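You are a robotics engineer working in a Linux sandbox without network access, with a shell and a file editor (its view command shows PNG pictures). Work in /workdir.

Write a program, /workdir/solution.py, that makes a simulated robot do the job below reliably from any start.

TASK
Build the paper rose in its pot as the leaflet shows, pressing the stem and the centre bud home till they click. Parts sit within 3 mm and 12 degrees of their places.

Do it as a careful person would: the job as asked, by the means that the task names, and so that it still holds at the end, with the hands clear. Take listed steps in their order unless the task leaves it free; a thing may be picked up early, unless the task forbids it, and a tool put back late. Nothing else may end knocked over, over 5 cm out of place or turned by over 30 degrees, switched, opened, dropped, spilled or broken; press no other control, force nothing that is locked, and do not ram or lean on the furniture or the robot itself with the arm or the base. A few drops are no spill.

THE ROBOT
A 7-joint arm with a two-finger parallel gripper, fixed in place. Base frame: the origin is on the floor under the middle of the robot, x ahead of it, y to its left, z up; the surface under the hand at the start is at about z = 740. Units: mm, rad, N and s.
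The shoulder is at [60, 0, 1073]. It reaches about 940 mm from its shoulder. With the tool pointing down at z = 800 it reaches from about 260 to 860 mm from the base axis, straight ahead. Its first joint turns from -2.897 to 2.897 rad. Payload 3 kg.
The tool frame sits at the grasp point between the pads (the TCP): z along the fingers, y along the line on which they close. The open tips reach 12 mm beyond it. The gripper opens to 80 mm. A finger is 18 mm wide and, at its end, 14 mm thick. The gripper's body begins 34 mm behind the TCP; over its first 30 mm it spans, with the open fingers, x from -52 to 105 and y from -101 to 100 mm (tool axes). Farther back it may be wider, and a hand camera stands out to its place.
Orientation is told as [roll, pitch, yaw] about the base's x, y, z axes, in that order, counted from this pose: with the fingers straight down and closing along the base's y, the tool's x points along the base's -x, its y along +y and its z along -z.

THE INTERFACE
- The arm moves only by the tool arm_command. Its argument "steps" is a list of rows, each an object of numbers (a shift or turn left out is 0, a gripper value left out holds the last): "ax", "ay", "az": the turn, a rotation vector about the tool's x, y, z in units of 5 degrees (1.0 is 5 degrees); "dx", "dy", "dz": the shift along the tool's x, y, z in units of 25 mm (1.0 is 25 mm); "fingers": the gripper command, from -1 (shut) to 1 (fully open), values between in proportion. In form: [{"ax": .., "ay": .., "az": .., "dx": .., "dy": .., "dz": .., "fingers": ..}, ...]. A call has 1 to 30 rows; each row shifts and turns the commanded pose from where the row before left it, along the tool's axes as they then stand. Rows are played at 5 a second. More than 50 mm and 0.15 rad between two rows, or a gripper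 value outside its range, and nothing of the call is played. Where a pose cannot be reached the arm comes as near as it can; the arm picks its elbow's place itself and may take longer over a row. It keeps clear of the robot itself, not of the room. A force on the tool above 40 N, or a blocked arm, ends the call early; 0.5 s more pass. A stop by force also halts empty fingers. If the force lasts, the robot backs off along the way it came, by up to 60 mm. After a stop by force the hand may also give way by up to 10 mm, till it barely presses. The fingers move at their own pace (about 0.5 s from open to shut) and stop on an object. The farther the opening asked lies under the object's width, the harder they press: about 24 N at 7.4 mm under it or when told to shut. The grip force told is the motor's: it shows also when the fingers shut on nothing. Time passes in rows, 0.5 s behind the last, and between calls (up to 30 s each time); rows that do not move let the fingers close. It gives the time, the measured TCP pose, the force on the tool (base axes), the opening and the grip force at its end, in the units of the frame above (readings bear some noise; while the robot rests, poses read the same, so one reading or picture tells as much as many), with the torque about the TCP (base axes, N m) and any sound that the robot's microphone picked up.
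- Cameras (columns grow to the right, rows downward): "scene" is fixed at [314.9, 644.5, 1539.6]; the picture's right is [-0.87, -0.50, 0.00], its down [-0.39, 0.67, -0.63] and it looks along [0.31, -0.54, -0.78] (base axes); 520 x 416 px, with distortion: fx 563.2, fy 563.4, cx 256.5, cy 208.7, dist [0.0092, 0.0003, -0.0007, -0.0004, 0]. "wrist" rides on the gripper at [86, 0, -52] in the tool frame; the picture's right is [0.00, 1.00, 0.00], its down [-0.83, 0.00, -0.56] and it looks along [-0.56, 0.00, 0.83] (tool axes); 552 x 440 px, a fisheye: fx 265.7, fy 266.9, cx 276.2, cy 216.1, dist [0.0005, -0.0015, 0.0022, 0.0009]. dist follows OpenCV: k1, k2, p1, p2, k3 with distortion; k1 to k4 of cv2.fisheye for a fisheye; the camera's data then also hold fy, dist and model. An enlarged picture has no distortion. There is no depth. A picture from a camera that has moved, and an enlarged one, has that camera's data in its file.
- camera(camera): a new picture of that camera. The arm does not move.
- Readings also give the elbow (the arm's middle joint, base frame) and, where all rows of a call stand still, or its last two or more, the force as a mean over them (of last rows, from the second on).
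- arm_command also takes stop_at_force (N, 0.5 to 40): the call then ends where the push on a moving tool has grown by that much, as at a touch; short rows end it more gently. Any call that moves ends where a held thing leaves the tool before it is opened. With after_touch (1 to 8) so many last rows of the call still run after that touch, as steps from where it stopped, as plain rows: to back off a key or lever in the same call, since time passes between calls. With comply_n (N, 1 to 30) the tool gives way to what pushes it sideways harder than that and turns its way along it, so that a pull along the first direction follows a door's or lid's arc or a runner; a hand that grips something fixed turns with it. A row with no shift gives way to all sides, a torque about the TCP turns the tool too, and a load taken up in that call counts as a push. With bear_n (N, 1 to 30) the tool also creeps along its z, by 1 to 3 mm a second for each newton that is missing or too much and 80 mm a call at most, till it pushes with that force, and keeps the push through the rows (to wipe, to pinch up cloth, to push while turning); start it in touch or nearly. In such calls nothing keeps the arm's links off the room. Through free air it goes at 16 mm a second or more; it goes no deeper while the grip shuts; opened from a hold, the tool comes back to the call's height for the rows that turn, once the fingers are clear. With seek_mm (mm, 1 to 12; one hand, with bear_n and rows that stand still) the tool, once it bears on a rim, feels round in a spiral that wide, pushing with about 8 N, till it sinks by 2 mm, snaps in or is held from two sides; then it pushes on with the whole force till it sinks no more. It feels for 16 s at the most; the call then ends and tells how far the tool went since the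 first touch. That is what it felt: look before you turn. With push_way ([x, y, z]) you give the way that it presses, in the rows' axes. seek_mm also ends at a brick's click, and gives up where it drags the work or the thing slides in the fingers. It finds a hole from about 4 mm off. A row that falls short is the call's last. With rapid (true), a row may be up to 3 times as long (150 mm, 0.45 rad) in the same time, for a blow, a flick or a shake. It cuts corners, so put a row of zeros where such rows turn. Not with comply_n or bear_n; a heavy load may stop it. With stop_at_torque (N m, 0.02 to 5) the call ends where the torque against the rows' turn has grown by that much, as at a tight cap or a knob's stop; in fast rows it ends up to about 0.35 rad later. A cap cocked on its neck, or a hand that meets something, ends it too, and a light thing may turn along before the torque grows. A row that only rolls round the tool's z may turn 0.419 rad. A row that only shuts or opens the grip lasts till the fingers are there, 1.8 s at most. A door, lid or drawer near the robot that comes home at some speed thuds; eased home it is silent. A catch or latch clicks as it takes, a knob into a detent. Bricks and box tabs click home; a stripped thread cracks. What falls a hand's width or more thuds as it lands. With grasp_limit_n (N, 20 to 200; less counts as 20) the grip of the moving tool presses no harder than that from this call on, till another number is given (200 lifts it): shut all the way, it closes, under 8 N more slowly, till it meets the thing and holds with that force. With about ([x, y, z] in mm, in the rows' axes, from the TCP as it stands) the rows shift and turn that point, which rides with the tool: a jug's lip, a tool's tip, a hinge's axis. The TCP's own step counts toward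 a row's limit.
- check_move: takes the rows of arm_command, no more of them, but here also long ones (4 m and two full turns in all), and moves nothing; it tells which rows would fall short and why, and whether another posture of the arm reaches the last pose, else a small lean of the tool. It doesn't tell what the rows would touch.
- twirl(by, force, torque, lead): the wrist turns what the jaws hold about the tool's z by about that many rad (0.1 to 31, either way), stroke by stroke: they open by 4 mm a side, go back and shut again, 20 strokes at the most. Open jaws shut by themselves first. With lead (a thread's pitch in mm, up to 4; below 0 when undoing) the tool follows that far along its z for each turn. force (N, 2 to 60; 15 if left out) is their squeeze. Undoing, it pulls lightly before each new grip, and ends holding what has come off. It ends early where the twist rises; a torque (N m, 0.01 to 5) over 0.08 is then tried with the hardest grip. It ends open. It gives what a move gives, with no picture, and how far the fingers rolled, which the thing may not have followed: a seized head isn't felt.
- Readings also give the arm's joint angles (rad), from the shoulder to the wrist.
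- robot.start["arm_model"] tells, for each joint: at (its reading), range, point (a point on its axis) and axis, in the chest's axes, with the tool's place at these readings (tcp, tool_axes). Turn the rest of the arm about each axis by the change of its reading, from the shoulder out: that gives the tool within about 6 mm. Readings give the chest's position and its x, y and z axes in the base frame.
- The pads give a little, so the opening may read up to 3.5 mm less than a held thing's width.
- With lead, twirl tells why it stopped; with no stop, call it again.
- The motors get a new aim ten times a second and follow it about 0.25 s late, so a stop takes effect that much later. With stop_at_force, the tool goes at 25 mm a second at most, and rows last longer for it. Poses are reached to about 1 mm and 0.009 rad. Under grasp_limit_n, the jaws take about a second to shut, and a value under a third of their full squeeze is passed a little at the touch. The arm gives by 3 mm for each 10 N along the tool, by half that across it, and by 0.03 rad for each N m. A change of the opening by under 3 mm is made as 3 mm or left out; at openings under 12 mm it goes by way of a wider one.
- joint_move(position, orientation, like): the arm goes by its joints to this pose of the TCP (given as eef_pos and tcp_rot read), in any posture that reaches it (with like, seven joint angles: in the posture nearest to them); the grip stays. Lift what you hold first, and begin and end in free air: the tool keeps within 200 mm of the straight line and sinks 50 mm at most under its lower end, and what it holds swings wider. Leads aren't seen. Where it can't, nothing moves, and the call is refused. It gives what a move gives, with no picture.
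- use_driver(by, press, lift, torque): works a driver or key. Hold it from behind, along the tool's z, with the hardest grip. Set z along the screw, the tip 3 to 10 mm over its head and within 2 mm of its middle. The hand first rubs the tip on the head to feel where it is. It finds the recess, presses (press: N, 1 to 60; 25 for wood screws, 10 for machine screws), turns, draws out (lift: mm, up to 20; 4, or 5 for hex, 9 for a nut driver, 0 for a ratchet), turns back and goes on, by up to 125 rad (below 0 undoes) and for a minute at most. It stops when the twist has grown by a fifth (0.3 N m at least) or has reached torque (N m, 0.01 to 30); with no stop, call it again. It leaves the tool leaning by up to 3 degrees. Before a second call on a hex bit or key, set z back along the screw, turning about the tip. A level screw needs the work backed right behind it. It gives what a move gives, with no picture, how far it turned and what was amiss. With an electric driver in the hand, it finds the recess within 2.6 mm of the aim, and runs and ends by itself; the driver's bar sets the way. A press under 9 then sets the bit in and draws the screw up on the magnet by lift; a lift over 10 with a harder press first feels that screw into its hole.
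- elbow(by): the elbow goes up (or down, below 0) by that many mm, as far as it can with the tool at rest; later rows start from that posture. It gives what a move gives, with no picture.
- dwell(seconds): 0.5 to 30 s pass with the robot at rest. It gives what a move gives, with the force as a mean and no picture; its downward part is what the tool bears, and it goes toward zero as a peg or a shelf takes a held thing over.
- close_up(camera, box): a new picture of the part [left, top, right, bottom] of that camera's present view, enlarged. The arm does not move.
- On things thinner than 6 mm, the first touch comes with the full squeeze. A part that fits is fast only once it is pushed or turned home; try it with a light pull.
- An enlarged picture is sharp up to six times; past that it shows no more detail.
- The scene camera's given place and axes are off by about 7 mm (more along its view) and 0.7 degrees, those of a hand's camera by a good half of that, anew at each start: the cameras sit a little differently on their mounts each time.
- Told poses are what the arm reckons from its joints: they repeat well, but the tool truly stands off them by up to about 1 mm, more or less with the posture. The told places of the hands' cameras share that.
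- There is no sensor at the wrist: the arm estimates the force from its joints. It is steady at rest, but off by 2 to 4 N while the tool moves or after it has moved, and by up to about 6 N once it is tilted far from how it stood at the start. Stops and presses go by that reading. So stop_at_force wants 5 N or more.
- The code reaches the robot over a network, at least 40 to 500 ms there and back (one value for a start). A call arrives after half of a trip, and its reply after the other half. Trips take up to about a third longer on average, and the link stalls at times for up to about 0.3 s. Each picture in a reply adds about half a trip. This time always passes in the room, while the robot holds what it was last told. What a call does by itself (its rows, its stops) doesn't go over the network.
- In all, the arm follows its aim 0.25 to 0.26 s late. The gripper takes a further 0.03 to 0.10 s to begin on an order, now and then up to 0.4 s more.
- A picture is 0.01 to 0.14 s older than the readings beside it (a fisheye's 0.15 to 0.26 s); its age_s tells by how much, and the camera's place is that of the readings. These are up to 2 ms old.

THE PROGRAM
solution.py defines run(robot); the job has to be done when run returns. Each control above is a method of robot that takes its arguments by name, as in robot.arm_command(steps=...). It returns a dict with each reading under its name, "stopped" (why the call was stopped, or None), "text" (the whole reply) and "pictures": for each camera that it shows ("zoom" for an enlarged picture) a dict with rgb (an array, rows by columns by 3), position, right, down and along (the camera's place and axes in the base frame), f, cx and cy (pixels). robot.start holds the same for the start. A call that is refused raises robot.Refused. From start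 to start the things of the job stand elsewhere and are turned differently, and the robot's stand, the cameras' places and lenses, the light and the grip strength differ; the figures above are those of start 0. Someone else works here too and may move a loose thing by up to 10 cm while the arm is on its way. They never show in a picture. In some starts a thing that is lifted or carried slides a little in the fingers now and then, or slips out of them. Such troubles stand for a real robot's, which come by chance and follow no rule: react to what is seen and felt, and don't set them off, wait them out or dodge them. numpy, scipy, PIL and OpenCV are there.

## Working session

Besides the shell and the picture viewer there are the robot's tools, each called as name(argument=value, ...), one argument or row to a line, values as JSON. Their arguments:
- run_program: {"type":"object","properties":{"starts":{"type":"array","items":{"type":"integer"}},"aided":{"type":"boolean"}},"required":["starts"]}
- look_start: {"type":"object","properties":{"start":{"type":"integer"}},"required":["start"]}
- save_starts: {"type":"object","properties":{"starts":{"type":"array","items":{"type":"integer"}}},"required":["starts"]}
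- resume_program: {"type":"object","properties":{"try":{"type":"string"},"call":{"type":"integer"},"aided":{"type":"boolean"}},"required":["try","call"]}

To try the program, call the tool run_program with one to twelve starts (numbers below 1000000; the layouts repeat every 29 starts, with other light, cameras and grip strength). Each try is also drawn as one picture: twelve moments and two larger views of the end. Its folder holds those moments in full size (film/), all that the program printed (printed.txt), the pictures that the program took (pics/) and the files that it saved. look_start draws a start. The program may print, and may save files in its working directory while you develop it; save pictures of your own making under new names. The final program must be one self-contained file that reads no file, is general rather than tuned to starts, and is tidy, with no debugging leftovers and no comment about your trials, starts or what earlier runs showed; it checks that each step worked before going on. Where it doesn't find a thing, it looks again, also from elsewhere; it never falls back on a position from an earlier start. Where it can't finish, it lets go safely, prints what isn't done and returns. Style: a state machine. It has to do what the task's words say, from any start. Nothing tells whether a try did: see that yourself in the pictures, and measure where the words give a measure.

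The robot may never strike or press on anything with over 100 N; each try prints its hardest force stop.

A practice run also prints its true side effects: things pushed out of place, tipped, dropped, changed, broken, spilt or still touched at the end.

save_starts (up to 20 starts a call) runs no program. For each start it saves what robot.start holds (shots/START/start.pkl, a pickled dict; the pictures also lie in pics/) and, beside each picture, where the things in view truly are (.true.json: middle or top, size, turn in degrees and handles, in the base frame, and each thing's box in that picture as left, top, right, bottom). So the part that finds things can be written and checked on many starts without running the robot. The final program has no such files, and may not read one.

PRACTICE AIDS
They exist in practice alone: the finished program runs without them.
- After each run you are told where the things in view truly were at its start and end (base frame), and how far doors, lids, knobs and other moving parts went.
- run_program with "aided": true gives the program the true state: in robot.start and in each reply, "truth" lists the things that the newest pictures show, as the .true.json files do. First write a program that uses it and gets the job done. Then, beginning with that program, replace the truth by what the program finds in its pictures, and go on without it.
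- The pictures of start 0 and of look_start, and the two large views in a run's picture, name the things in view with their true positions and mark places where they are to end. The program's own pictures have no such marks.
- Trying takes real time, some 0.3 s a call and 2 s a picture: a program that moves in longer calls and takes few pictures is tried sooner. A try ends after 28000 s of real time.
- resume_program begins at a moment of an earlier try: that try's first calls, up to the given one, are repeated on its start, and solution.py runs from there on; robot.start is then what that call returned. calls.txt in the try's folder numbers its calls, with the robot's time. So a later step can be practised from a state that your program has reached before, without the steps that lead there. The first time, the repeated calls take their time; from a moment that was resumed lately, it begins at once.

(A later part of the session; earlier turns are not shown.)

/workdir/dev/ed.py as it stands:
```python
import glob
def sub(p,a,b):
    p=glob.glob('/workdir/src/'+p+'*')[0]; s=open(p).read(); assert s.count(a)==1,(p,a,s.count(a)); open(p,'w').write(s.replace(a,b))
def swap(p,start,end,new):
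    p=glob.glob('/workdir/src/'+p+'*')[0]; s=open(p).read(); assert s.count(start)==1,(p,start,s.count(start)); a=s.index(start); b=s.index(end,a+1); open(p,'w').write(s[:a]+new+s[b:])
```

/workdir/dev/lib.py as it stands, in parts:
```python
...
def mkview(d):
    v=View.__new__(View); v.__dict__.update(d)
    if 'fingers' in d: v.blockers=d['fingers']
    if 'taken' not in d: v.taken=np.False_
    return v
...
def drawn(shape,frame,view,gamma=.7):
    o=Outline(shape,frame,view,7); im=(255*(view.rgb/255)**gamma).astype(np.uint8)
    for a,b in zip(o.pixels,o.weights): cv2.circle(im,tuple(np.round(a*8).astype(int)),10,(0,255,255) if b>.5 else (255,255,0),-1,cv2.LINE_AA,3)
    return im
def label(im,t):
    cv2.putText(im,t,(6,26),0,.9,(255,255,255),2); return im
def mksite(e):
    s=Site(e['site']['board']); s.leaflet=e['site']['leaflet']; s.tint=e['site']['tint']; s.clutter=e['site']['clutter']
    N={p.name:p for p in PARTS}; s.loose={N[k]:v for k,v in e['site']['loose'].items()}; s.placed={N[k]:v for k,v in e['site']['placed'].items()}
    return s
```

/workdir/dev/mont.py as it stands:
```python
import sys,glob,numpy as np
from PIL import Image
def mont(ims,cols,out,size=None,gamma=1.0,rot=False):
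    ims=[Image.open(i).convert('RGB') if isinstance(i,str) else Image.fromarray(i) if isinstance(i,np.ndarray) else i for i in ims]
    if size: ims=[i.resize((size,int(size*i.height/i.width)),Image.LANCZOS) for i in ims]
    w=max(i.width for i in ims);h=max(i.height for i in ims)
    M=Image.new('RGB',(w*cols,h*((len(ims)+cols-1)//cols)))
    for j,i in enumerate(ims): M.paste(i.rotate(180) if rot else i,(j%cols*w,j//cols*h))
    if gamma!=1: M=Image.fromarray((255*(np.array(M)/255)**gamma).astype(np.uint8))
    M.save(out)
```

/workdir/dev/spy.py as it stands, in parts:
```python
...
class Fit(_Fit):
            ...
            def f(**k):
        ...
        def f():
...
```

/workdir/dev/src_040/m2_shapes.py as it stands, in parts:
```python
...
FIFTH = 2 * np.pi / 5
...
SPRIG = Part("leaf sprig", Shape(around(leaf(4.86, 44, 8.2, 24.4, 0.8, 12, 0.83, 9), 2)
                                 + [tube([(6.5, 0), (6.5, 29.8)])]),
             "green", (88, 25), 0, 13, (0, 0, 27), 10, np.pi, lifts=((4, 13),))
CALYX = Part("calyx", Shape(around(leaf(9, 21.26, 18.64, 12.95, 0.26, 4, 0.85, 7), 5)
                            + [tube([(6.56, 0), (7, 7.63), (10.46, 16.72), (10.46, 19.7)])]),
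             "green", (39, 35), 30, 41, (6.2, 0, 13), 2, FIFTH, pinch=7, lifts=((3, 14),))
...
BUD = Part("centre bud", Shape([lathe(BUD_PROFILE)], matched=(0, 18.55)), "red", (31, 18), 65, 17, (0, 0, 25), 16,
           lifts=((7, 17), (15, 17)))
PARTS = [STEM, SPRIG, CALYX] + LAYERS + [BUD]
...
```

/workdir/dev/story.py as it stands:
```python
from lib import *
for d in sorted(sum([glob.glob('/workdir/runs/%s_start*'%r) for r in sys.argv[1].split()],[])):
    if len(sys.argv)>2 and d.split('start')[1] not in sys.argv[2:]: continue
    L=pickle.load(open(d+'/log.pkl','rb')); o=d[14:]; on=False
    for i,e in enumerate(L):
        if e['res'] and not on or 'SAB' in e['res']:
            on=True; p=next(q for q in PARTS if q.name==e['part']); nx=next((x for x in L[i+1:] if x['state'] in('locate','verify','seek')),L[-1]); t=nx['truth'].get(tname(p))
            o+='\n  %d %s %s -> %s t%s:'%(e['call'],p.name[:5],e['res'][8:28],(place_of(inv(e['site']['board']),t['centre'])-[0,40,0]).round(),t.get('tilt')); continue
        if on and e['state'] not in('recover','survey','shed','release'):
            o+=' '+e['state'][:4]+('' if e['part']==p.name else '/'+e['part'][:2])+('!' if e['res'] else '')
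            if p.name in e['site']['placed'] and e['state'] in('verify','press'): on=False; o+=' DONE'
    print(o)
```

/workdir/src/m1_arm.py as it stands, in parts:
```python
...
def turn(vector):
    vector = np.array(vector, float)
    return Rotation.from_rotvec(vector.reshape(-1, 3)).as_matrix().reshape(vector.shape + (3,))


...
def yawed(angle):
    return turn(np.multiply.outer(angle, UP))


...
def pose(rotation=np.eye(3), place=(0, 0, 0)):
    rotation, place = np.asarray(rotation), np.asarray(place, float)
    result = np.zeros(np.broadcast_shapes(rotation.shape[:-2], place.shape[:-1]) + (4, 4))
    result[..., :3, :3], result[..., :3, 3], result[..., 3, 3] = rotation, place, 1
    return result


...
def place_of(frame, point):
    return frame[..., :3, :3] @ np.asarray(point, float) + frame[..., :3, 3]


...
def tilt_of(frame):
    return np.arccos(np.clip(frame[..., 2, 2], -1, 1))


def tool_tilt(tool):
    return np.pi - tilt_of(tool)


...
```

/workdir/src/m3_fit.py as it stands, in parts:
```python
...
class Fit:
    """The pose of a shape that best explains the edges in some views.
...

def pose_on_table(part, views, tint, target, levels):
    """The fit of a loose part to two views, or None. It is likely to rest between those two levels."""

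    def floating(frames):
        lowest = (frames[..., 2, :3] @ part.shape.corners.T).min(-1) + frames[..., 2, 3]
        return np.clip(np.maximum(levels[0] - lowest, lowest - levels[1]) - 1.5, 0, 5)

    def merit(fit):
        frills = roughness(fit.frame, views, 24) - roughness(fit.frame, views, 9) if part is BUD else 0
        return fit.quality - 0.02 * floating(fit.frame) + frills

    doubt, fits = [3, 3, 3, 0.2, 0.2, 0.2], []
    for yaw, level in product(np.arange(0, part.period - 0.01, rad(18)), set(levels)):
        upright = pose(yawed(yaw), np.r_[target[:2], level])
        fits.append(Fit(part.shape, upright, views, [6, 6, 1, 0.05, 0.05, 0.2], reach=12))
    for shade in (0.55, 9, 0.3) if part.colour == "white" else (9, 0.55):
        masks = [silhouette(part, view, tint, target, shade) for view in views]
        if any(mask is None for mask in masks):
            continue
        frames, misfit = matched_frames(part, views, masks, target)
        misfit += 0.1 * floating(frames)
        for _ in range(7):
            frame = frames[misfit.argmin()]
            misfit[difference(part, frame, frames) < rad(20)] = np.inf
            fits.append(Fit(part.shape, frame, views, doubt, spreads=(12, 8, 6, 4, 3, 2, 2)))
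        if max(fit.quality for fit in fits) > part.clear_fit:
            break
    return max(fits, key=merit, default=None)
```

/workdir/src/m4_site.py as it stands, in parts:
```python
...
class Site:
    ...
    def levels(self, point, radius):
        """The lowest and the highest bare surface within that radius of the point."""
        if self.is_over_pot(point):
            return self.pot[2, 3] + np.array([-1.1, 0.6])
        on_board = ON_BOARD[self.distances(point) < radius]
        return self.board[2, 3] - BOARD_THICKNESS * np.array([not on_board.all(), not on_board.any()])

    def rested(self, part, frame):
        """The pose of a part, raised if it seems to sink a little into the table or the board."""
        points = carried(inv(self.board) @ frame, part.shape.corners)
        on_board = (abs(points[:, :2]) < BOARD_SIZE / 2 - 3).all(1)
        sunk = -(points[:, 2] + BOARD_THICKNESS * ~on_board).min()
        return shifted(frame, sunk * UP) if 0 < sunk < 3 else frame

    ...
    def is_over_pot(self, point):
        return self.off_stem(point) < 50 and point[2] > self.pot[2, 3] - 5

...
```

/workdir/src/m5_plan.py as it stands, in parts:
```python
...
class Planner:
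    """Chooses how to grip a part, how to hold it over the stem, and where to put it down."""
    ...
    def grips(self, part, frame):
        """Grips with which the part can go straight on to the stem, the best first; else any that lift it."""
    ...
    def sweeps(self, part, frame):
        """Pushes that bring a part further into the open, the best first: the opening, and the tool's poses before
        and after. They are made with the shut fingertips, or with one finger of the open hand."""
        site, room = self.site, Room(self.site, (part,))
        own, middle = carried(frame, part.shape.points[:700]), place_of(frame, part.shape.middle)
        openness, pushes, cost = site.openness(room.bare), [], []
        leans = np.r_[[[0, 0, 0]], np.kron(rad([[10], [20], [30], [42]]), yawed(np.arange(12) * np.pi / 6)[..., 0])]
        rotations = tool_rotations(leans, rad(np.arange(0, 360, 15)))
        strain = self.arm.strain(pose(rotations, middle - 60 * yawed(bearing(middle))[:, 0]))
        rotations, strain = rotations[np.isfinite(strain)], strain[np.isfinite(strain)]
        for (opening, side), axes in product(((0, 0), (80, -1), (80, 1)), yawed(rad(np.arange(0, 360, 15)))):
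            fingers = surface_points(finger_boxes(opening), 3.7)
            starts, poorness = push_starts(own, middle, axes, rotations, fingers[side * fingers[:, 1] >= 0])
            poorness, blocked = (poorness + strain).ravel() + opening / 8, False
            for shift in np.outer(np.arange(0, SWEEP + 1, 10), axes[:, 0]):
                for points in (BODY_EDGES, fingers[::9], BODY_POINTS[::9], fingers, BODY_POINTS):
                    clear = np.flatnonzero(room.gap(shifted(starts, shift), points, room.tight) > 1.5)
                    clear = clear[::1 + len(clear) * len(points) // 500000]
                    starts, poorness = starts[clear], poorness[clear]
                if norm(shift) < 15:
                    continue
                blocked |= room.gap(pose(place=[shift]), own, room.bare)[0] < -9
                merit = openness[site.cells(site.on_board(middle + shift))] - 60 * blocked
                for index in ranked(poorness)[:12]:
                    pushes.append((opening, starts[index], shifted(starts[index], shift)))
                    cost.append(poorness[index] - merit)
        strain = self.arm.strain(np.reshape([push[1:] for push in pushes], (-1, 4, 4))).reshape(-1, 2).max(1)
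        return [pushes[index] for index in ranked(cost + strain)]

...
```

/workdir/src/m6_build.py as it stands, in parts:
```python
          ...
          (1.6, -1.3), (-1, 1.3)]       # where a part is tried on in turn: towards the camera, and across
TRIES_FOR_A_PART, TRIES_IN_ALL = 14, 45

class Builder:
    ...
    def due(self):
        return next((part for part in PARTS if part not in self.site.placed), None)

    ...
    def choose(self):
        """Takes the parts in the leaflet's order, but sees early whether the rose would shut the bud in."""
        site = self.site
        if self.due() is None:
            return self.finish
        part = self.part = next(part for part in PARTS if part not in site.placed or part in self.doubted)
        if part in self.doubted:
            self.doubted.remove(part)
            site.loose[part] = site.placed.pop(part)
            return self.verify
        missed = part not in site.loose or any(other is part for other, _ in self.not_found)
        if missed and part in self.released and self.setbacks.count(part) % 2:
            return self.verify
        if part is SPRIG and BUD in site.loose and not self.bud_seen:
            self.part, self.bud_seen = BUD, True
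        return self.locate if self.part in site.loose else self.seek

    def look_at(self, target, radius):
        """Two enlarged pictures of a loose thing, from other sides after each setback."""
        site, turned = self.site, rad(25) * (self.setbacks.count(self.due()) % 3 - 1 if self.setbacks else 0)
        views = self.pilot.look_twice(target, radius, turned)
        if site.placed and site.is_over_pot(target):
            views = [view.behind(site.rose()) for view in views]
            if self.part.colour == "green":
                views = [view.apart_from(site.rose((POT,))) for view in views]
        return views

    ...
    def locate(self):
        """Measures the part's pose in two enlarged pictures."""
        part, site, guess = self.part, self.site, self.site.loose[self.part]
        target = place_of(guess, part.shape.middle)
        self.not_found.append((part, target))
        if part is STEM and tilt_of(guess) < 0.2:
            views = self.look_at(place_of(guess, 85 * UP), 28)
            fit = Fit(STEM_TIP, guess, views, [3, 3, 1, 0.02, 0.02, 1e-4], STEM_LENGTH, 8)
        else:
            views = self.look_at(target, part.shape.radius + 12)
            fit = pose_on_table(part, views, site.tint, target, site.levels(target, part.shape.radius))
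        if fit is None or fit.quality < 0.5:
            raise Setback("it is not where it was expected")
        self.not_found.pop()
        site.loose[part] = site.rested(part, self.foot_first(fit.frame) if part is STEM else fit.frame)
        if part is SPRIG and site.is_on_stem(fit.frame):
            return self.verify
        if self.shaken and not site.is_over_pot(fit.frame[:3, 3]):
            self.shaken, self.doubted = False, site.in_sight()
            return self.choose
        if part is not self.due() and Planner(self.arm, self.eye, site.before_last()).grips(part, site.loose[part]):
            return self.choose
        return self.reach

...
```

run_program(
  starts=[0,3,5,13,21,24],
  aided=true,
)

```text
start 0: the program ran to its end; ended at 1577 s after 1366 calls; force stops 0; side effects: none; picture: runs/043_start0/film.png
truly, at the start (base frame, mm): leaf sprig middle [686.0, 428.0, 764.0], turned -109.0 degrees; green calyx middle [460.0, 68.0, 750.0], turned -34.0 degrees; white petal layer middle [622.0, -5.0, 760.0], turned 178.0 degrees; cream petal layer middle [605.0, 373.0, 760.0], turned 100.0 degrees; pale pink petal layer middle [564.0, 282.0, 760.0], turned -62.0 degrees; deep pink petal layer middle [597.0, -76.0, 760.0], turned -47.0 degrees; red petal layer middle [693.0, 333.0, 760.0], turned 164.0 degrees; rose stem middle [687.0, 295.0, 798.0], turned -90.0 degrees; centre bud middle [569.0, 177.0, 757.0], turned -18.0 degrees; plaster-filled flower pot middle [657.0, 190.0, 774.0], turned -90.0 degrees; rose project board middle [617.0, 190.0, 754.0], turned -90.0 degrees
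truly, at the end (base frame, mm): leaf sprig middle [657.0, 190.0, 814.0], turned -90.0 degrees; white petal layer middle [657.0, 190.0, 860.0], turned -91.0 degrees; cream petal layer middle [657.0, 190.0, 863.0], turned -90.0 degrees; pale pink petal layer middle [657.0, 190.0, 866.0], turned -19.0 degrees; deep pink petal layer middle [657.0, 190.0, 869.0], turned -19.0 degrees; red petal layer middle [657.0, 190.0, 872.0], turned 51.0 degrees; centre bud middle [657.0, 190.0, 880.0], turned 73.0 degrees; plaster-filled flower pot middle [657.0, 190.0, 774.0], turned -90.0 degrees; rose project board middle [617.0, 190.0, 754.0], turned -90.0 degrees; rose leaflet middle [876.0, 156.0, 873.0], turned -90.0 degrees
leaf sprig: SAB [-11.  19.]; leaf sprig: SAB [ 16. -23.]; calyx: SAB [-19.  -4.]; calyx: it is not to be seen in its place; calyx: SAB [ 12. -27.]; calyx: it is not to be seen in its place; calyx: SAB [16. -6.]; calyx: the fingers did not close on it as they s; calyx: it is not where it was expected; calyx: it is not to be seen in its place; The rose is built.

start 3: the program ran to its end; ended at 1709 s after 1496 calls; force stops 0; side effects: none; picture: runs/043_start3/film.png
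truly, at the start (base frame, mm): leaf sprig middle [615.0, 385.0, 764.0], turned -130.0 degrees; green calyx middle [504.0, 334.0, 759.0], turned -102.0 degrees; white petal layer middle [607.0, -139.0, 760.0], turned 81.0 degrees; cream petal layer middle [631.0, 247.0, 760.0], turned 103.0 degrees; pale pink petal layer middle [716.0, -38.0, 760.0], turned -56.0 degrees; deep pink petal layer middle [455.0, -33.0, 751.0], turned 60.0 degrees; red petal layer middle [527.0, -185.0, 760.0], turned 54.0 degrees; rose stem middle [687.0, 195.0, 798.0], turned -90.0 degrees; centre bud middle [566.0, 97.0, 757.0], turned 33.0 degrees
truly, at the end (base frame, mm): leaf sprig middle [657.0, 91.0, 814.0], turned -86.0 degrees; green calyx middle [659.0, 89.0, 839.0], turned -18.0 degrees; white petal layer middle [657.0, 90.0, 860.0], turned 124.0 degrees; cream petal layer middle [657.0, 90.0, 863.0], turned -16.0 degrees; pale pink petal layer middle [657.0, 90.0, 866.0], turned -19.0 degrees; deep pink petal layer middle [657.0, 90.0, 869.0], turned -90.0 degrees; red petal layer middle [657.0, 90.0, 872.0], turned -18.0 degrees; centre bud middle [657.0, 90.0, 880.0], turned -150.0 degrees; plaster-filled flower pot middle [657.0, 90.0, 774.0], turned -90.0 degrees; rose project board middle [617.0, 90.0, 754.0], turned -90.0 degrees; rose leaflet middle [888.0, 120.0, 873.0], turned -89.0 degrees
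leaf sprig: SAB [-11.  19.]; leaf sprig: it is not to be seen in its place; leaf sprig: SAB [ 16. -23.]; leaf sprig: it is not to be seen in its place; calyx: SAB [-32.  -5.]; calyx: it is not where it was expected; calyx: SAB [28. -9.]; calyx: it is not to be seen in its place; calyx: it is not where it was expected; calyx: it is not to be seen in its place; calyx: SAB [ -7. -26.]; calyx: it is not to be seen in its place; The rose is built.

start 5: the program ran to its end; ended at 2310 s after 1681 calls; force stops 0; side effects: none; picture: runs/043_start5/film.png
truly, at the start (base frame, mm): leaf sprig middle [699.0, 419.0, 764.0], turned 89.0 degrees; green calyx middle [619.0, 466.0, 759.0], turned 75.0 degrees; white petal layer middle [527.0, 118.0, 756.0], turned -123.0 degrees; cream petal layer middle [538.0, 294.0, 760.0], turned 12.0 degrees; pale pink petal layer middle [766.0, -23.0, 760.0], turned -96.0 degrees; deep pink petal layer middle [741.0, -97.0, 760.0], turned 162.0 degrees; red petal layer middle [649.0, 268.0, 760.0], turned 171.0 degrees; rose stem middle [737.0, 295.0, 798.0], turned -90.0 degrees; centre bud middle [600.0, 225.0, 757.0], turned 147.0 degrees; floral cloth middle [794.0, -325.0, 766.0], its own corners [[837.0, -369.0, 740.0], [747.0, -463.0, 758.0], [662.0, -245.0, 740.0], [809.0, -143.0, 740.0]], 29% lying open
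truly, at the end (base frame, mm): leaf sprig middle [707.0, 190.0, 814.0], turned -96.0 degrees; green calyx middle [707.0, 172.0, 824.0], turned 134.0 degrees; white petal layer middle [527.0, 118.0, 756.0], turned -123.0 degrees; cream petal layer middle [538.0, 294.0, 760.0], turned 12.0 degrees; pale pink petal layer middle [766.0, -23.0, 760.0], turned -96.0 degrees; deep pink petal layer middle [741.0, -97.0, 760.0], turned 162.0 degrees; red petal layer middle [649.0, 268.0, 760.0], turned 171.0 degrees; rose stem middle [707.0, 190.0, 824.0], turned 177.0 degrees; centre bud middle [601.0, 227.0, 757.0], turned 63.0 degrees; rose leaflet middle [931.0, 232.0, 873.0], turned -86.0 degrees; plaster-filled flower pot middle [707.0, 190.0, 774.0], turned -90.0 degrees; rose project board middle [667.0, 190.0, 754.0], turned -90.0 degrees
leaf sprig: SAB [-8. 15.]; leaf sprig: it is not to be seen in its place; leaf sprig: it is not where it was expected; leaf sprig: it is not to be seen in its place; leaf sprig: it is not where it was expected; leaf sprig: it is not to be seen in its place; leaf sprig: it is not where it was expected; leaf sprig: it is not to be seen in its place; leaf sprig: it is not where it was expected; leaf sprig: it is not to be seen in its place; leaf sprig: SAB [14.  3.]; leaf sprig: it is not to be seen in its place; calyx: SAB [-17. -20.]; calyx: it is not to be seen in its place; calyx: SAB [24.  0.]; calyx: it is not to be seen in its place; calyx: it is not where it was expected; calyx: it is not to be seen in its place; calyx: it is not where it was expected; calyx: it is not to be seen in its place; calyx: it is not where it was expected; calyx: it is not to be seen in its place; calyx: it is not where it was expected; calyx: it is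 not to be seen in its place; calyx: it is not where it was expected; calyx: it is not to be seen in its place; Not done: calyx, white, cream, pale pink, deep p

start 13: the program ran to its end; ended at 1838 s after 1414 calls; force stops 0; side effects: none; picture: runs/043_start13/film.png
truly, at the start (base frame, mm): leaf sprig middle [308.0, 692.0, 764.0], turned 67.0 degrees; green calyx middle [363.0, 784.0, 759.0], turned 116.0 degrees; white petal layer middle [360.0, 370.0, 751.0], turned 147.0 degrees; cream petal layer middle [204.0, 717.0, 760.0], turned 142.0 degrees; pale pink petal layer middle [722.0, 457.0, 760.0], turned -128.0 degrees; deep pink petal layer middle [580.0, 330.0, 760.0], turned -131.0 degrees; red petal layer middle [552.0, 530.0, 760.0], turned 122.0 degrees; rose stem middle [419.0, 694.0, 798.0], turned -45.0 degrees; centre bud middle [350.0, 570.0, 757.0], turned 41.0 degrees
truly, at the end (base frame, mm): leaf sprig middle [472.0, 599.0, 814.0], turned 140.0 degrees; green calyx middle [460.0, 612.0, 823.0], turned 66.0 degrees; white petal layer middle [360.0, 370.0, 751.0], turned 147.0 degrees; cream petal layer middle [204.0, 717.0, 760.0], turned 142.0 degrees; pale pink petal layer middle [722.0, 458.0, 760.0], turned -128.0 degrees; deep pink petal layer middle [580.0, 330.0, 760.0], turned -131.0 degrees; red petal layer middle [552.0, 530.0, 760.0], turned 122.0 degrees; rose stem middle [472.0, 599.0, 824.0], turned -99.0 degrees; centre bud middle [351.0, 568.0, 757.0], turned -44.0 degrees; plaster-filled flower pot middle [472.0, 599.0, 774.0], turned -45.0 degrees; rose project board middle [443.0, 571.0, 754.0], turned -45.0 degrees; rose leaflet middle [648.0, 774.0, 873.0], turned -42.0 degrees
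leaf sprig: SAB [-23.  19.]; leaf sprig: it is not to be seen in its place; leaf sprig: it is not where it was expected; leaf sprig: it is not to be seen in its place; leaf sprig: SAB [ -5. -18.]; leaf sprig: it is not to be seen in its place; calyx: SAB [20. -8.]; calyx: it is not to be seen in its place; calyx: SAB [ -6. -20.]; calyx: SAB [-19.   0.]; calyx: it is not where it was expected; calyx: it is not to be seen in its place; calyx: it is not where it was expected; calyx: it is not to be seen in its place; calyx: it is not where it was expected; calyx: it is not to be seen in its place; calyx: it is not where it was expected; calyx: it is not to be seen in its place; calyx: it is not where it was expected; Not done: calyx, white, cream, pale pink, deep p

start 21: the program ran to its end; ended at 1501 s after 1123 calls; force stops 0; side effects: none; picture: runs/043_start21/film.png
truly, at the start (base frame, mm): leaf sprig middle [637.0, 123.0, 764.0], turned 77.0 degrees; green calyx middle [544.0, 418.0, 759.0], turned 54.0 degrees; white petal layer middle [529.0, 5.0, 757.0], turned 116.0 degrees; cream petal layer middle [617.0, 557.0, 754.0], turned 114.0 degrees; pale pink petal layer middle [765.0, 28.0, 760.0], turned 154.0 degrees; deep pink petal layer middle [749.0, 128.0, 760.0], turned 104.0 degrees; red petal layer middle [540.0, 122.0, 760.0], turned -117.0 degrees; rose stem middle [737.0, 345.0, 798.0], turned -90.0 degrees; centre bud middle [608.0, 243.0, 757.0], turned -130.0 degrees
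truly, at the end (base frame, mm): leaf sprig middle [706.0, 240.0, 814.0], turned -89.0 degrees; green calyx middle [701.0, 222.0, 825.0], turned -104.0 degrees; white petal layer middle [529.0, 5.0, 757.0], turned 116.0 degrees; cream petal layer middle [616.0, 557.0, 754.0], turned 111.0 degrees; pale pink petal layer middle [765.0, 29.0, 760.0], turned 154.0 degrees; deep pink petal layer middle [748.0, 129.0, 760.0], turned 105.0 degrees; red petal layer middle [539.0, 122.0, 760.0], turned -117.0 degrees; rose stem middle [706.0, 241.0, 824.0], turned -160.0 degrees; centre bud middle [609.0, 242.0, 757.0], turned -46.0 degrees; plaster-filled flower pot middle [706.0, 241.0, 774.0], turned -90.0 degrees; rose project board middle [666.0, 240.0, 754.0], turned -90.0 degrees; rose leaflet middle [951.0, 198.0, 873.0], turned -95.0 degrees
leaf sprig: SAB [  3. -25.]; leaf sprig: it is not to be seen in its place; leaf sprig: SAB [  6. -28.]; leaf sprig: it is not to be seen in its place; calyx: a move ended early: the held thing left t; calyx: SAB [21. -2.]; calyx: it is not where it was expected; calyx: it is not to be seen in its place; calyx: it is not where it was expected; calyx: it is not to be seen in its place; calyx: it is not where it was expected; calyx: it is not to be seen in its place; calyx: it is not where it was expected; Not done: calyx, white, cream, pale pink, deep p

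start 24: the program ran to its end; ended at 1601 s after 1381 calls; force stops 0; side effects: none; picture: runs/043_start24/film.png
truly, at the start (base frame, mm): leaf sprig middle [484.0, 478.0, 764.0], turned 9.0 degrees; green calyx middle [651.0, 394.0, 759.0], turned 62.0 degrees; white petal layer middle [690.0, 482.0, 760.0], turned 67.0 degrees; cream petal layer middle [308.0, 726.0, 760.0], turned -72.0 degrees; pale pink petal layer middle [679.0, 331.0, 760.0], turned -141.0 degrees; deep pink petal layer middle [552.0, 396.0, 760.0], turned -142.0 degrees; red petal layer middle [395.0, 716.0, 760.0], turned -127.0 degrees; rose stem middle [489.0, 694.0, 798.0], turned -45.0 degrees; centre bud middle [447.0, 584.0, 757.0], turned 170.0 degrees
truly, at the end (base frame, mm): leaf sprig middle [542.0, 599.0, 814.0], turned 134.0 degrees; green calyx middle [544.0, 600.0, 839.0], turned 27.0 degrees; white petal layer middle [542.0, 599.0, 860.0], turned 27.0 degrees; cream petal layer middle [542.0, 599.0, 863.0], turned 171.0 degrees; pale pink petal layer middle [542.0, 599.0, 866.0], turned -46.0 degrees; deep pink petal layer middle [542.0, 599.0, 869.0], turned 173.0 degrees; red petal layer middle [542.0, 599.0, 872.0], turned -118.0 degrees; centre bud middle [542.0, 599.0, 880.0], turned -92.0 degrees; plaster-filled flower pot middle [542.0, 599.0, 774.0], turned -45.0 degrees; rose project board middle [514.0, 571.0, 754.0], turned -45.0 degrees; rose leaflet middle [759.0, 722.0, 873.0], turned -51.0 degrees
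leaf sprig: SAB [ 3. 16.]; leaf sprig: it is not to be seen in its place; leaf sprig: SAB [  5. -24.]; leaf sprig: it is not to be seen in its place; calyx: SAB [ 13. -10.]; calyx: SAB [ -6. -30.]; calyx: SAB [-19.   3.]; The rose is built.
```

```bash
cd /workdir/dev; export OMP_NUM_THREADS=1; python story.py 043; cat > showloc.py <<'E'
from lib import *
ims=[]
for a in sys.argv[2:]:
    n,c=a.split(':'); L=pickle.load(open('/workdir/runs/%s_start%s/log.pkl'%(sys.argv[1],n),'rb'))
    e=next(e for e in L if e['call']>=int(c) and e['state']=='locate' and e['fits']); f=e['fits'][0]; p=next(q for q in PARTS if q.name==e['part'])
    for v in f['views']: ims.append(label(drawn(p.shape,f['frame'],mkview(v)),'%s:%d q%.2f'%(n,e['call'],f['q'])))
mont(ims,4,'/tmp/m.png',size=360)
E
```

```text
043_start0
  147 leaf  SAB [-11.  19.] -> [-29.  73.  11.] t71: loca reac gras insp
  203 leaf  SAB [ 16. -23.] -> [ 15. -23.  65.] t0: seek loca reac gras insp aim thre veri DONE
  331 calyx SAB [-19.  -4.] -> [  7. -24.  62.] t48: veri! seek loca reac gras insp put_ loca veri/le loca reac gras insp
  499 calyx SAB [ 12. -27.] -> [ 12. -29.  60.] t4: find cali veri! seek loca reac gras insp put_ loca veri/le loca reac gras insp
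  706 calyx SAB [16. -6.] -> [ 37. -79.  10.] t180: loca veri/le nudg/le veri/le loca reac gras! find cali loca reac gras insp aim put_ loca! veri! loca reac gras insp aim thre veri DONE
043_start13
  145 leaf  SAB [-23.  19.] -> [-24.  20.  65.] t0: veri! loca! find cali veri! seek loca reac gras insp
  355 leaf  SAB [ -5. -18.] -> [ -7. -17.  65.] t0: veri! find cali seek loca reac gras insp aim thre veri DONE
  572 calyx SAB [20. -8.] -> [  8. -19.  63.] t49: veri! seek loca reac swee loca veri/le nudg/le veri/le loca reac gras insp
  757 calyx SAB [ -6. -20.] -> [-72. -60.  10.] t48: find cali loca veri/le loca reac swee loca reac gras insp
  894 calyx SAB [-19.   0.] -> [-19.   2.  74.] t159: seek loca! veri! find cali seek loca! veri! loca! find cali veri! seek loca! veri! find cali seek loca! give fini
043_start21
  138 leaf  SAB [  3. -25.] -> [  4. -24.  65.] t0: veri! seek loca reac gras insp
  256 leaf  SAB [  6. -28.] -> [  6. -27.  65.] t0: find cali veri! seek loca reac gras insp aim thre veri DONE
  467 calyx a move ended early:  -> [-92. 129.   1.] t48: loca veri/le loca reac swee loca reac swee loca reac swee loca reac swee loca reac swee loca reac swee loca reac gras insp
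  722 calyx SAB [21. -2.] -> [19. -6. 76.] t22: seek loca! find cali veri! seek loca! veri! find cali seek loca! veri! seek loca! give fini
043_start24
  147 leaf  SAB [ 3. 16.] -> [ 4. 15. 65.] t0: veri! seek loca reac swee seek loca reac gras insp
  306 leaf  SAB [  5. -24.] -> [  7. -25.  65.] t0: find cali veri! seek loca reac gras insp aim thre veri DONE
  517 calyx SAB [ 13. -10.] -> [ 58. -79.  10.] t48: loca veri/le loca reac gras insp
  584 calyx SAB [ -6. -30.] -> [ -8. -29.  61.] t5: seek loca reac gras insp put_ loca veri/le loca reac gras insp
  720 calyx SAB [-19.   3.] -> [-64.  31.  10.] t0: find cali loca veri/le nudg/le veri/le loca reac swee loca reac gras insp aim thre veri DONE
043_start3
  138 leaf  SAB [-11.  19.] -> [-10.  20.  65.] t0: veri! seek loca reac gras insp
  245 leaf  SAB [ 16. -23.] -> [ 16. -23.  65.] t0: find cali veri! seek loca reac gras insp aim thre veri DONE
  496 calyx SAB [-32.  -5.] -> [-29. -77.  10.] t180: loca veri/le loca reac gras insp aim put_ loca! loca reac gras insp
  617 calyx SAB [28. -9.] -> [  1. -21.  63.] t157: find cali veri! seek loca reac gras insp put_ loca! veri! find cali loca veri/le nudg/le veri/le loca reac gras insp
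  916 calyx SAB [ -7. -26.] -> [-27. -59.  10.] t180: veri! loca veri/le loca reac gras insp aim put_ loca reac gras insp aim thre veri DONE
043_start5
  149 leaf  SAB [-8. 15.] -> [-8. 14. 65.] t0: veri! seek loca reac swee loca! find cali veri! loca! veri! find cali loca! veri! loca! find cali veri! seek loca reac gras insp
  669 leaf  SAB [14.  3.] -> [15.  2. 65.] t0: veri! find cali seek loca reac gras insp aim thre veri DONE
  885 calyx SAB [-17. -20.] -> [-23. -23.  60.] t0: veri! seek loca reac swee loca veri/le nudg/le veri/le loca reac gras insp
  1062 calyx SAB [24.  0.] -> [17. -1. 75.] t21: find cali veri! seek loca! veri! find cali seek loca! veri! seek loca! find cali veri! seek loca! veri! find cali seek loca! veri! give fini
```

```bash
cd /workdir/dev; export OMP_NUM_THREADS=1; python showloc.py 043 13:900 21:725 5:1070 5:1200 13:1100 21:900; grep -v '^ ' ../runs/043_start5/trace.txt | awk '$1>140 && $1<520' | cut -c1-150
```

```text
147 t189 inspect leaf  cpu0.1 w12.5/20 tilt-0 [lea q0.91 -0.5,-0.2,-0.4 0,-0,2] 
149 t211 aim leaf  cpu1.2 w0.0/32 tilt-0 [tip q0.91 0.2,0.2,0.0 -0,0,0] SETBACK SAB [-8. 15.]
164 t213 recover leaf  cpu0.1 w0.0/33 tilt-0  
166 t242 survey leaf  cpu2.4 w0.0/32 tilt+8  
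190 t254 verify leaf  cpu12.0 w0.0/33 tilt+0 [lea q0.05 0.7,0.0,-0.3 -0,2,-3] [lea q0.10 1.0,0.0,-0.0 -0,1,0] [lea q0.12 1.0,0.3,-0.2 -2,3,3] [lea q0.
199 t268 recover leaf  cpu0.1 w0.0/33 tilt+0  
200 t295 survey leaf  cpu2.5 w0.0/33 tilt+15  
225 t307 seek leaf  cpu0.5 w0.0/33 tilt+0  
234 t314 locate leaf  cpu6.4 w0.0/32 tilt-0 [lea q0.95 -0.5,-5.7,-1.4 -0,0,0] 
242 t314 reach leaf  cpu2.9 w0.0/32 tilt-0  
242 t365 sweep leaf  cpu20.4 w0.0/33 tilt-30  
252 t383 survey leaf  cpu0.7 w0.0/33 tilt+15  
266 t396 locate leaf  cpu3.6 w0.0/33 tilt+0 [lea q0.47 -1.2,1.6,3.9 -6,1,-0] SETBACK it is not where it was expected
277 t401 recover leaf  cpu0.0 w0.0/33 tilt+0  
278 t414 find_board leaf  cpu0.8 w0.0/32 tilt+15  
291 t437 calibrate leaf  cpu6.1 w0.0/32 tilt+0 [pot q0.68 1.8,1.6,-0.0 -0,-0,-0] 
312 t470 survey leaf  cpu2.3 w0.0/33 tilt+15  
337 t483 verify leaf  cpu10.3 w0.0/33 tilt+0 [lea q0.05 -0.4,0.2,1.6 0,0,3] [lea q0.06 0.5,0.3,3.0 0,-0,-2] [lea q0.03 0.0,-0.4,2.2 1,-0,-1] [lea q0.0
347 t494 recover leaf  cpu0.1 w0.0/32 tilt+0  
348 t523 survey leaf  cpu2.3 w0.0/32 tilt+8  
372 t536 locate leaf  cpu5.6 w0.0/33 tilt+0 [lea q0.34 -2.3,0.1,8.9 5,-3,-4] SETBACK it is not where it was expected
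382 t543 recover leaf  cpu0.1 w0.0/32 tilt+0  
383 t572 survey leaf  cpu3.0 w0.0/33 tilt+8  
407 t584 verify leaf  cpu11.1 w0.0/32 tilt+0 [lea q0.07 -0.4,-0.0,3.1 -0,-0,2] [lea q0.06 -0.1,-0.3,1.0 1,-2,0] [lea q0.03 0.4,-0.6,0.7 1,0,1] [lea q0
416 t596 recover leaf  cpu0.1 w0.0/33 tilt+0  
417 t610 find_board leaf  cpu1.2 w0.0/33 tilt+8  
430 t637 calibrate leaf  cpu7.0 w0.0/32 tilt-0 [pot q0.67 1.8,1.7,0.0 -0,-0,0] 
452 t656 survey leaf  cpu1.1 w0.0/32 tilt+8  
464 t665 locate leaf  cpu6.6 w0.0/33 tilt+0 [lea q0.25 -0.2,0.5,2.7 -3,-1,1] SETBACK it is not where it was expected
472 t673 recover leaf  cpu0.0 w0.0/33 tilt+0  
473 t700 survey leaf  cpu2.3 w0.0/33 tilt+8  
497 t710 verify leaf  cpu11.7 w0.0/32 tilt+0 [lea q0.04 -0.0,0.3,-0.1 -0,1,3] [lea q0.11 0.4,0.3,2.3 -1,-1,1] [lea q0.06 0.3,-0.3,2.0 1,-1,1] [lea q0.
506 t723 recover leaf  cpu0.1 w0.0/32 tilt+0  
507 t751 survey leaf  cpu2.6 w0.0/33 tilt+15  
```

View /tmp/m.png

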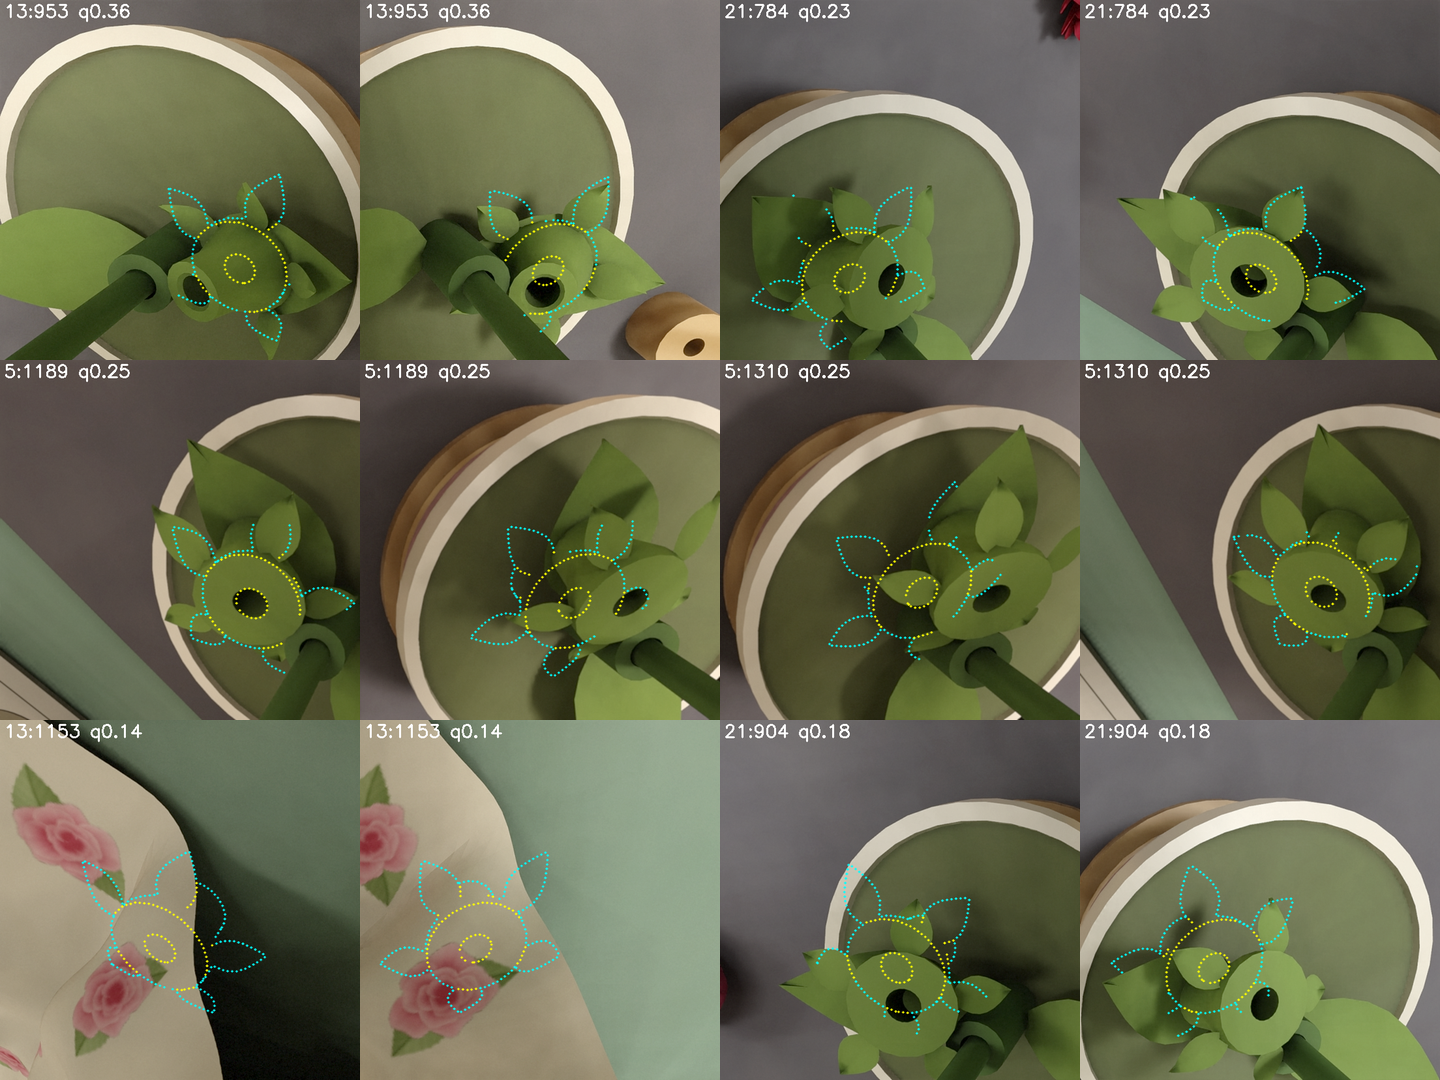

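```bash
cd /workdir/dev; export OMP_NUM_THREADS=1; python - <<'E'
from lib import *
for n,c0,c1 in ((21,467,722),(0,706,1000),(3,496,800)):
    L=pickle.load(open('/workdir/runs/043_start%d/log.pkl'%n,'rb')); print(n)
    for e in L:
        if c0<=e['call']<c1 and e['part']=='calyx' and e['state'] in('locate','sweep','grasp','put_down'):
            B=inv(e['site']['board']); t=e['truth']['green calyx']; F=e['site']['loose'].get('calyx')
            print(' ',e['call'],e['state'],'true',place_of(B,t['centre']).round(),t.get('tilt'),'est',None if F is None else (place_of(B@F,CALYX.shape.middle).round(),int(np.degrees(tilt_of(F)))),'q',[round(f['q'],2) for f in e['fits']][:1],'w%.0f'%e['width'],'tool',place_of(B,e['tool'][:3,3]).round(),int(np.degrees(tool_tilt(e['tool']))),e['res'][8:30])
E
```

```text
21
  488 locate true [-92. 169.   1.] 48 est (array([-91., 169.,   2.]), 48) q [np.float64(0.95)] w65 tool [ -5. 125.  79.] 14 
  511 locate true [-92. 169.   1.] 48 est (array([-91., 169.,   2.]), 48) q [np.float64(0.94)] w65 tool [ -6. 125.  78.] 14 
  524 sweep true [-110.  163.    1.] 48 est (array([-91., 169.,   2.]), 48) q [] w0 tool [-94. 165.  59.] 30 
  544 locate true [-110.  163.    1.] 48 est (array([-110.,  162.,    2.]), 48) q [np.float64(0.93)] w0 tool [-191.  108.  178.] 15 
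  552 sweep true [-132.  142.    1.] 48 est (array([-110.,  162.,    2.]), 48) q [] w0 tool [-111.  152.   51.] 20 
  570 locate true [-132.  142.    1.] 48 est (array([-132.,  141.,    2.]), 48) q [np.float64(0.92)] w0 tool [-204.  107.  146.] 15 
  579 sweep true [-138.  143.    1.] 48 est (array([-132.,  141.,    2.]), 48) q [] w0 tool [-125.  155.   55.] 20 
  598 locate true [-138.  143.    1.] 48 est (array([-138.,  141.,    2.]), 48) q [np.float64(0.93)] w0 tool [-208.  106.  146.] 15 
  607 sweep true [-142.  139.    1.] 48 est (array([-138.,  141.,    2.]), 48) q [] w0 tool [-138.  159.   48.] 42 
  629 locate true [-142.  139.    1.] 48 est (array([-142.,  138.,    2.]), 47) q [np.float64(0.87)] w0 tool [-213.  103.  147.] 14 
  638 sweep true [-178.  141.    1.] 48 est (array([-142.,  138.,    2.]), 47) q [] w0 tool [-155.  129.   59.] 19 
  661 locate true [-178.  141.    1.] 48 est (array([-178.,  139.,    2.]), 48) q [np.float64(0.92)] w0 tool [-191.   41.   88.] 14 
  672 sweep true [-200.  147.    1.] 48 est (array([-178.,  139.,    2.]), 48) q [] w80 tool [-123.  143.   58.] 29 
  692 locate true [-200.  147.    1.] 48 est (array([-201.,  146.,    2.]), 48) q [np.float64(0.94)] w80 tool [-217.   54.   79.] 15 
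  708 grasp true [-200.  148.   46.] 47 est None q [np.float64(0.96)] w39 tool [-200.  139.   62.] 31 
0
  733 locate true [ 37. -39.  10.] 180 est (array([ 35., -40.,  10.]), 179) q [np.float64(0.97)] w0 tool [100.   1. 108.] 0 
  771 locate true [ 37. -39.  10.] 180 est (array([ 35., -39.,  10.]), 179) q [np.float64(0.97)] w0 tool [101.   2. 106.] 0 
  787 grasp true [ 23. -38.  10.] 180 est (array([ 35., -39.,  10.]), 179) q [] w22 tool [ 43. -40.  22.] 55 the fingers did not cl
  841 locate true [ 23. -38.  10.] 180 est (array([ 23., -40.,  10.]), 179) q [np.float64(0.97)] w22 tool [ 90.  -4. 109.] 0 
  858 grasp true [ 24. -38.  55.] 180 est None q [np.float64(0.83)] w14 tool [ 25. -43.  72.] 39 
  872 put_down true [-190.  -86.   12.] 48 est (array([-160.,  -88.,   28.]), 82) q [] w38 tool [-177.  -89.   58.] 59 
  880 locate true [-190.  -86.   12.] 48 est (array([-160.,  -88.,   28.]), 82) q [np.float64(0.1)] w38 tool [-198. -153.  125.] 0 it is not where it was
  923 locate true [-190.  -86.   12.] 48 est (array([-191.,  -88.,   11.]), 47) q [np.float64(0.95)] w38 tool [-262.  -58.  109.] 0 
  937 grasp true [-190.  -86.   56.] 46 est None q [np.float64(0.87)] w39 tool [-189.  -88.   66.] 22 
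3
  523 locate true [-29. -37.  10.] 180 est (array([-28., -35.,  10.]), 179) q [np.float64(0.9)] w0 tool [-51.  31. 112.] 0 
  540 locate true [-29. -37.  10.] 180 est (array([-28., -35.,  10.]), 179) q [np.float64(0.87)] w0 tool [-106.  -15.  146.] 0 
  554 grasp true [-28. -37.  55.] 179 est None q [np.float64(0.98)] w15 tool [-37. -39.  67.] 54 
  563 put_down true [-208.  -62.   11.] 38 est (array([-192.,  -88.,   32.]), 80) q [] w38 tool [-199.  -76.   69.] 44 
  571 locate true [-208.  -62.   11.] 38 est (array([-192.,  -88.,   32.]), 80) q [np.float64(0.1)] w38 tool [-227. -157.  132.] 0 it is not where it was
  594 locate true [-208.  -62.   11.] 38 est (array([-209.,  -63.,   12.]), 38) q [np.float64(0.94)] w38 tool [-274.  -27.  112.] 0 
  608 grasp true [-208.  -62.   56.] 38 est None q [np.float64(0.84)] w39 tool [-216.  -59.   62.] 8 
  744 locate true [ 1. 19. 63.] 157 est (array([ 2., 20., 63.]), 157) q [np.float64(0.93)] w0 tool [-37.  90. 197.] 0 
  760 grasp true [ -0.  19. 108.] 158 est None q [np.float64(0.94)] w15 tool [  4.  13. 122.] 55 
  769 put_down true [-221.  -75.   12.] 48 est (array([-192.,  -88.,   28.]), 85) q [] w38 tool [-205.  -80.   58.] 59 
  778 locate true [-221.  -75.   12.] 48 est (array([-192.,  -88.,   28.]), 85) q [np.float64(0.09)] w38 tool [-252. -131.  128.] 0 it is not where it was
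```

```bash
cd /workdir/dev; python - <<'E'
from ed import *
sub('m3','''def pose_on_table(part, views, tint, target, levels):
    """The fit of a loose part to two views, or None. It is likely to rest between those two levels."""
''','''def loose_pose(part, views, tint, target, levels, perches):
    """The fit of a loose part to two views, or None. It is likely to rest between those two levels,
    or else in about one of the poses `perches`."""
''')
sub('m3','''    doubt, fits = [3, 3, 3, 0.2, 0.2, 0.2], []
''','''    doubt = [3, 3, 3, 0.2, 0.2, 0.2]
    fits = [Fit(part.shape, perch, views, [5, 5, 3, 0.15, 0.15, 0.2], reach=10) for perch in perches]
''')
sub('m4','''    def rested(self, part, frame):''','''    def perches(self, part, point):
        """Poses in which a calyx that is seen about that point may have been caught by a leaf, either way up."""
        if part is not CALYX or not self.is_over_pot(point):
            return []
        return [self.placed[SPRIG] @ pose(yawed(side)) @ pose(turn([0, rad(-22), 0]), (19, 0, 25))
                @ pose(turn([flip, 0, 0]) @ yawed(yaw)) @ pose(place=-part.shape.middle)
                for side, flip, yaw in product((0, np.pi), (0, np.pi), np.arange(6) * FIFTH / 6)]

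    def rested(self, part, frame):''')
sub('m6','''            fit = pose_on_table(part, views, site.tint, target, site.levels(target, part.shape.radius))
''','''            levels = site.levels(target, part.shape.radius)
            fit = loose_pose(part, views, site.tint, target, levels, site.perches(part, target))
''')
sub('m6','''        if missed and part in self.released and self.setbacks.count(part) % 2:
            return self.verify
        if part is SPRIG and BUD in site.loose and not self.bud_seen:
            self.part, self.bud_seen = BUD, True
        return self.locate if self.part in site.loose else self.seek
''','''        if missed and part in self.released and self.setbacks.count(part) % 3 == 1:
            return self.verify
        if part not in site.loose or (missed and self.setbacks.count(part) % 3 == 2):
            return self.seek
        if part is SPRIG and BUD in site.loose and not self.bud_seen:
            self.part, self.bud_seen = BUD, True
        return self.locate
''')
sub('m6','''rad(25) * (self.setbacks.count(self.due()) % 3 - 1 if self.setbacks else 0)''','''rad([0, 25, -25, 50][self.setbacks.count(self.due()) % 4])''')
sub('m6','TRIES_FOR_A_PART, TRIES_IN_ALL = 14, 45','TRIES_FOR_A_PART, TRIES_IN_ALL = 20, 60')
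sub('m5','room.bare)[0] < -9','room.bare)[0] < -6')
E
cat > t_perch.py <<'E'
from t_zone import *
for n in (13,21,5):
    L=pickle.load(open('/workdir/runs/043_start%d/log.pkl'%n,'rb'))
    for i,e in enumerate(L):
        t=e['truth'].get('green calyx')
        if e['state']=='locate' and e['part']=='calyx' and e['res'] and L[i-1]['state']=='seek' and t['centre'][2]>820:
            s=mksite(e); views=[mkview(v) for v in e['fits'][0]['views']]; target=place_of(L[i-1]['site']['loose']['calyx'],CALYX.shape.middle); t0=time.time()
            f=loose_pose(CALYX,views,s.tint,target,s.levels(target,20),s.perches(CALYX,target)); s.loose[CALYX]=f.frame; t0=time.time()-t0
            P=Planner(arm,eye,s); g=P.grips(CALYX,f.frame) if f.quality>.5 else []
            print(n,e['call'],'q%.2f'%f.quality,(place_of(f.frame,CALYX.shape.middle)-t['centre']).round(),int(np.degrees(tilt_of(f.frame))),t['tilt'],'%.0fs'%t0,len(g),'grips')
E
OMP_NUM_THREADS=1 python t_perch.py
```

```text
13 953 q0.84 [-1. -4. -1.] 159 159 9s 41 grips
13 1077 q0.82 [-1. -3. -1.] 158 159 9s 41 grips
13 1278 q0.83 [-1. -3. -1.] 158 159 8s 41 grips
13 1403 q0.89 [-1. -4. -1.] 158 159 7s 43 grips
21 784 q0.93 [ 1.  3. -1.] 22 22 9s 80 grips
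21 904 q0.51 [ 1.  3. -1.] 22 22 8s 80 grips
21 1025 q0.33 [-2.  1. -2.] 22 22 8s 0 grips
21 1112 q0.34 [ 1. -0. -6.] 24 22 8s 0 grips
5 1189 q0.96 [ 3. -2. -1.] 21 21 9s 73 grips
5 1310 q0.94 [ 2. -2. -1.] 21 21 10s 58 grips
5 1395 q0.92 [ 3. -2. -1.] 21 21 12s 70 grips
5 1515 q0.95 [ 3. -2. -1.] 21 21 8s 72 grips
5 1636 q0.95 [ 2. -2. -1.] 21 21 7s 72 grips
```

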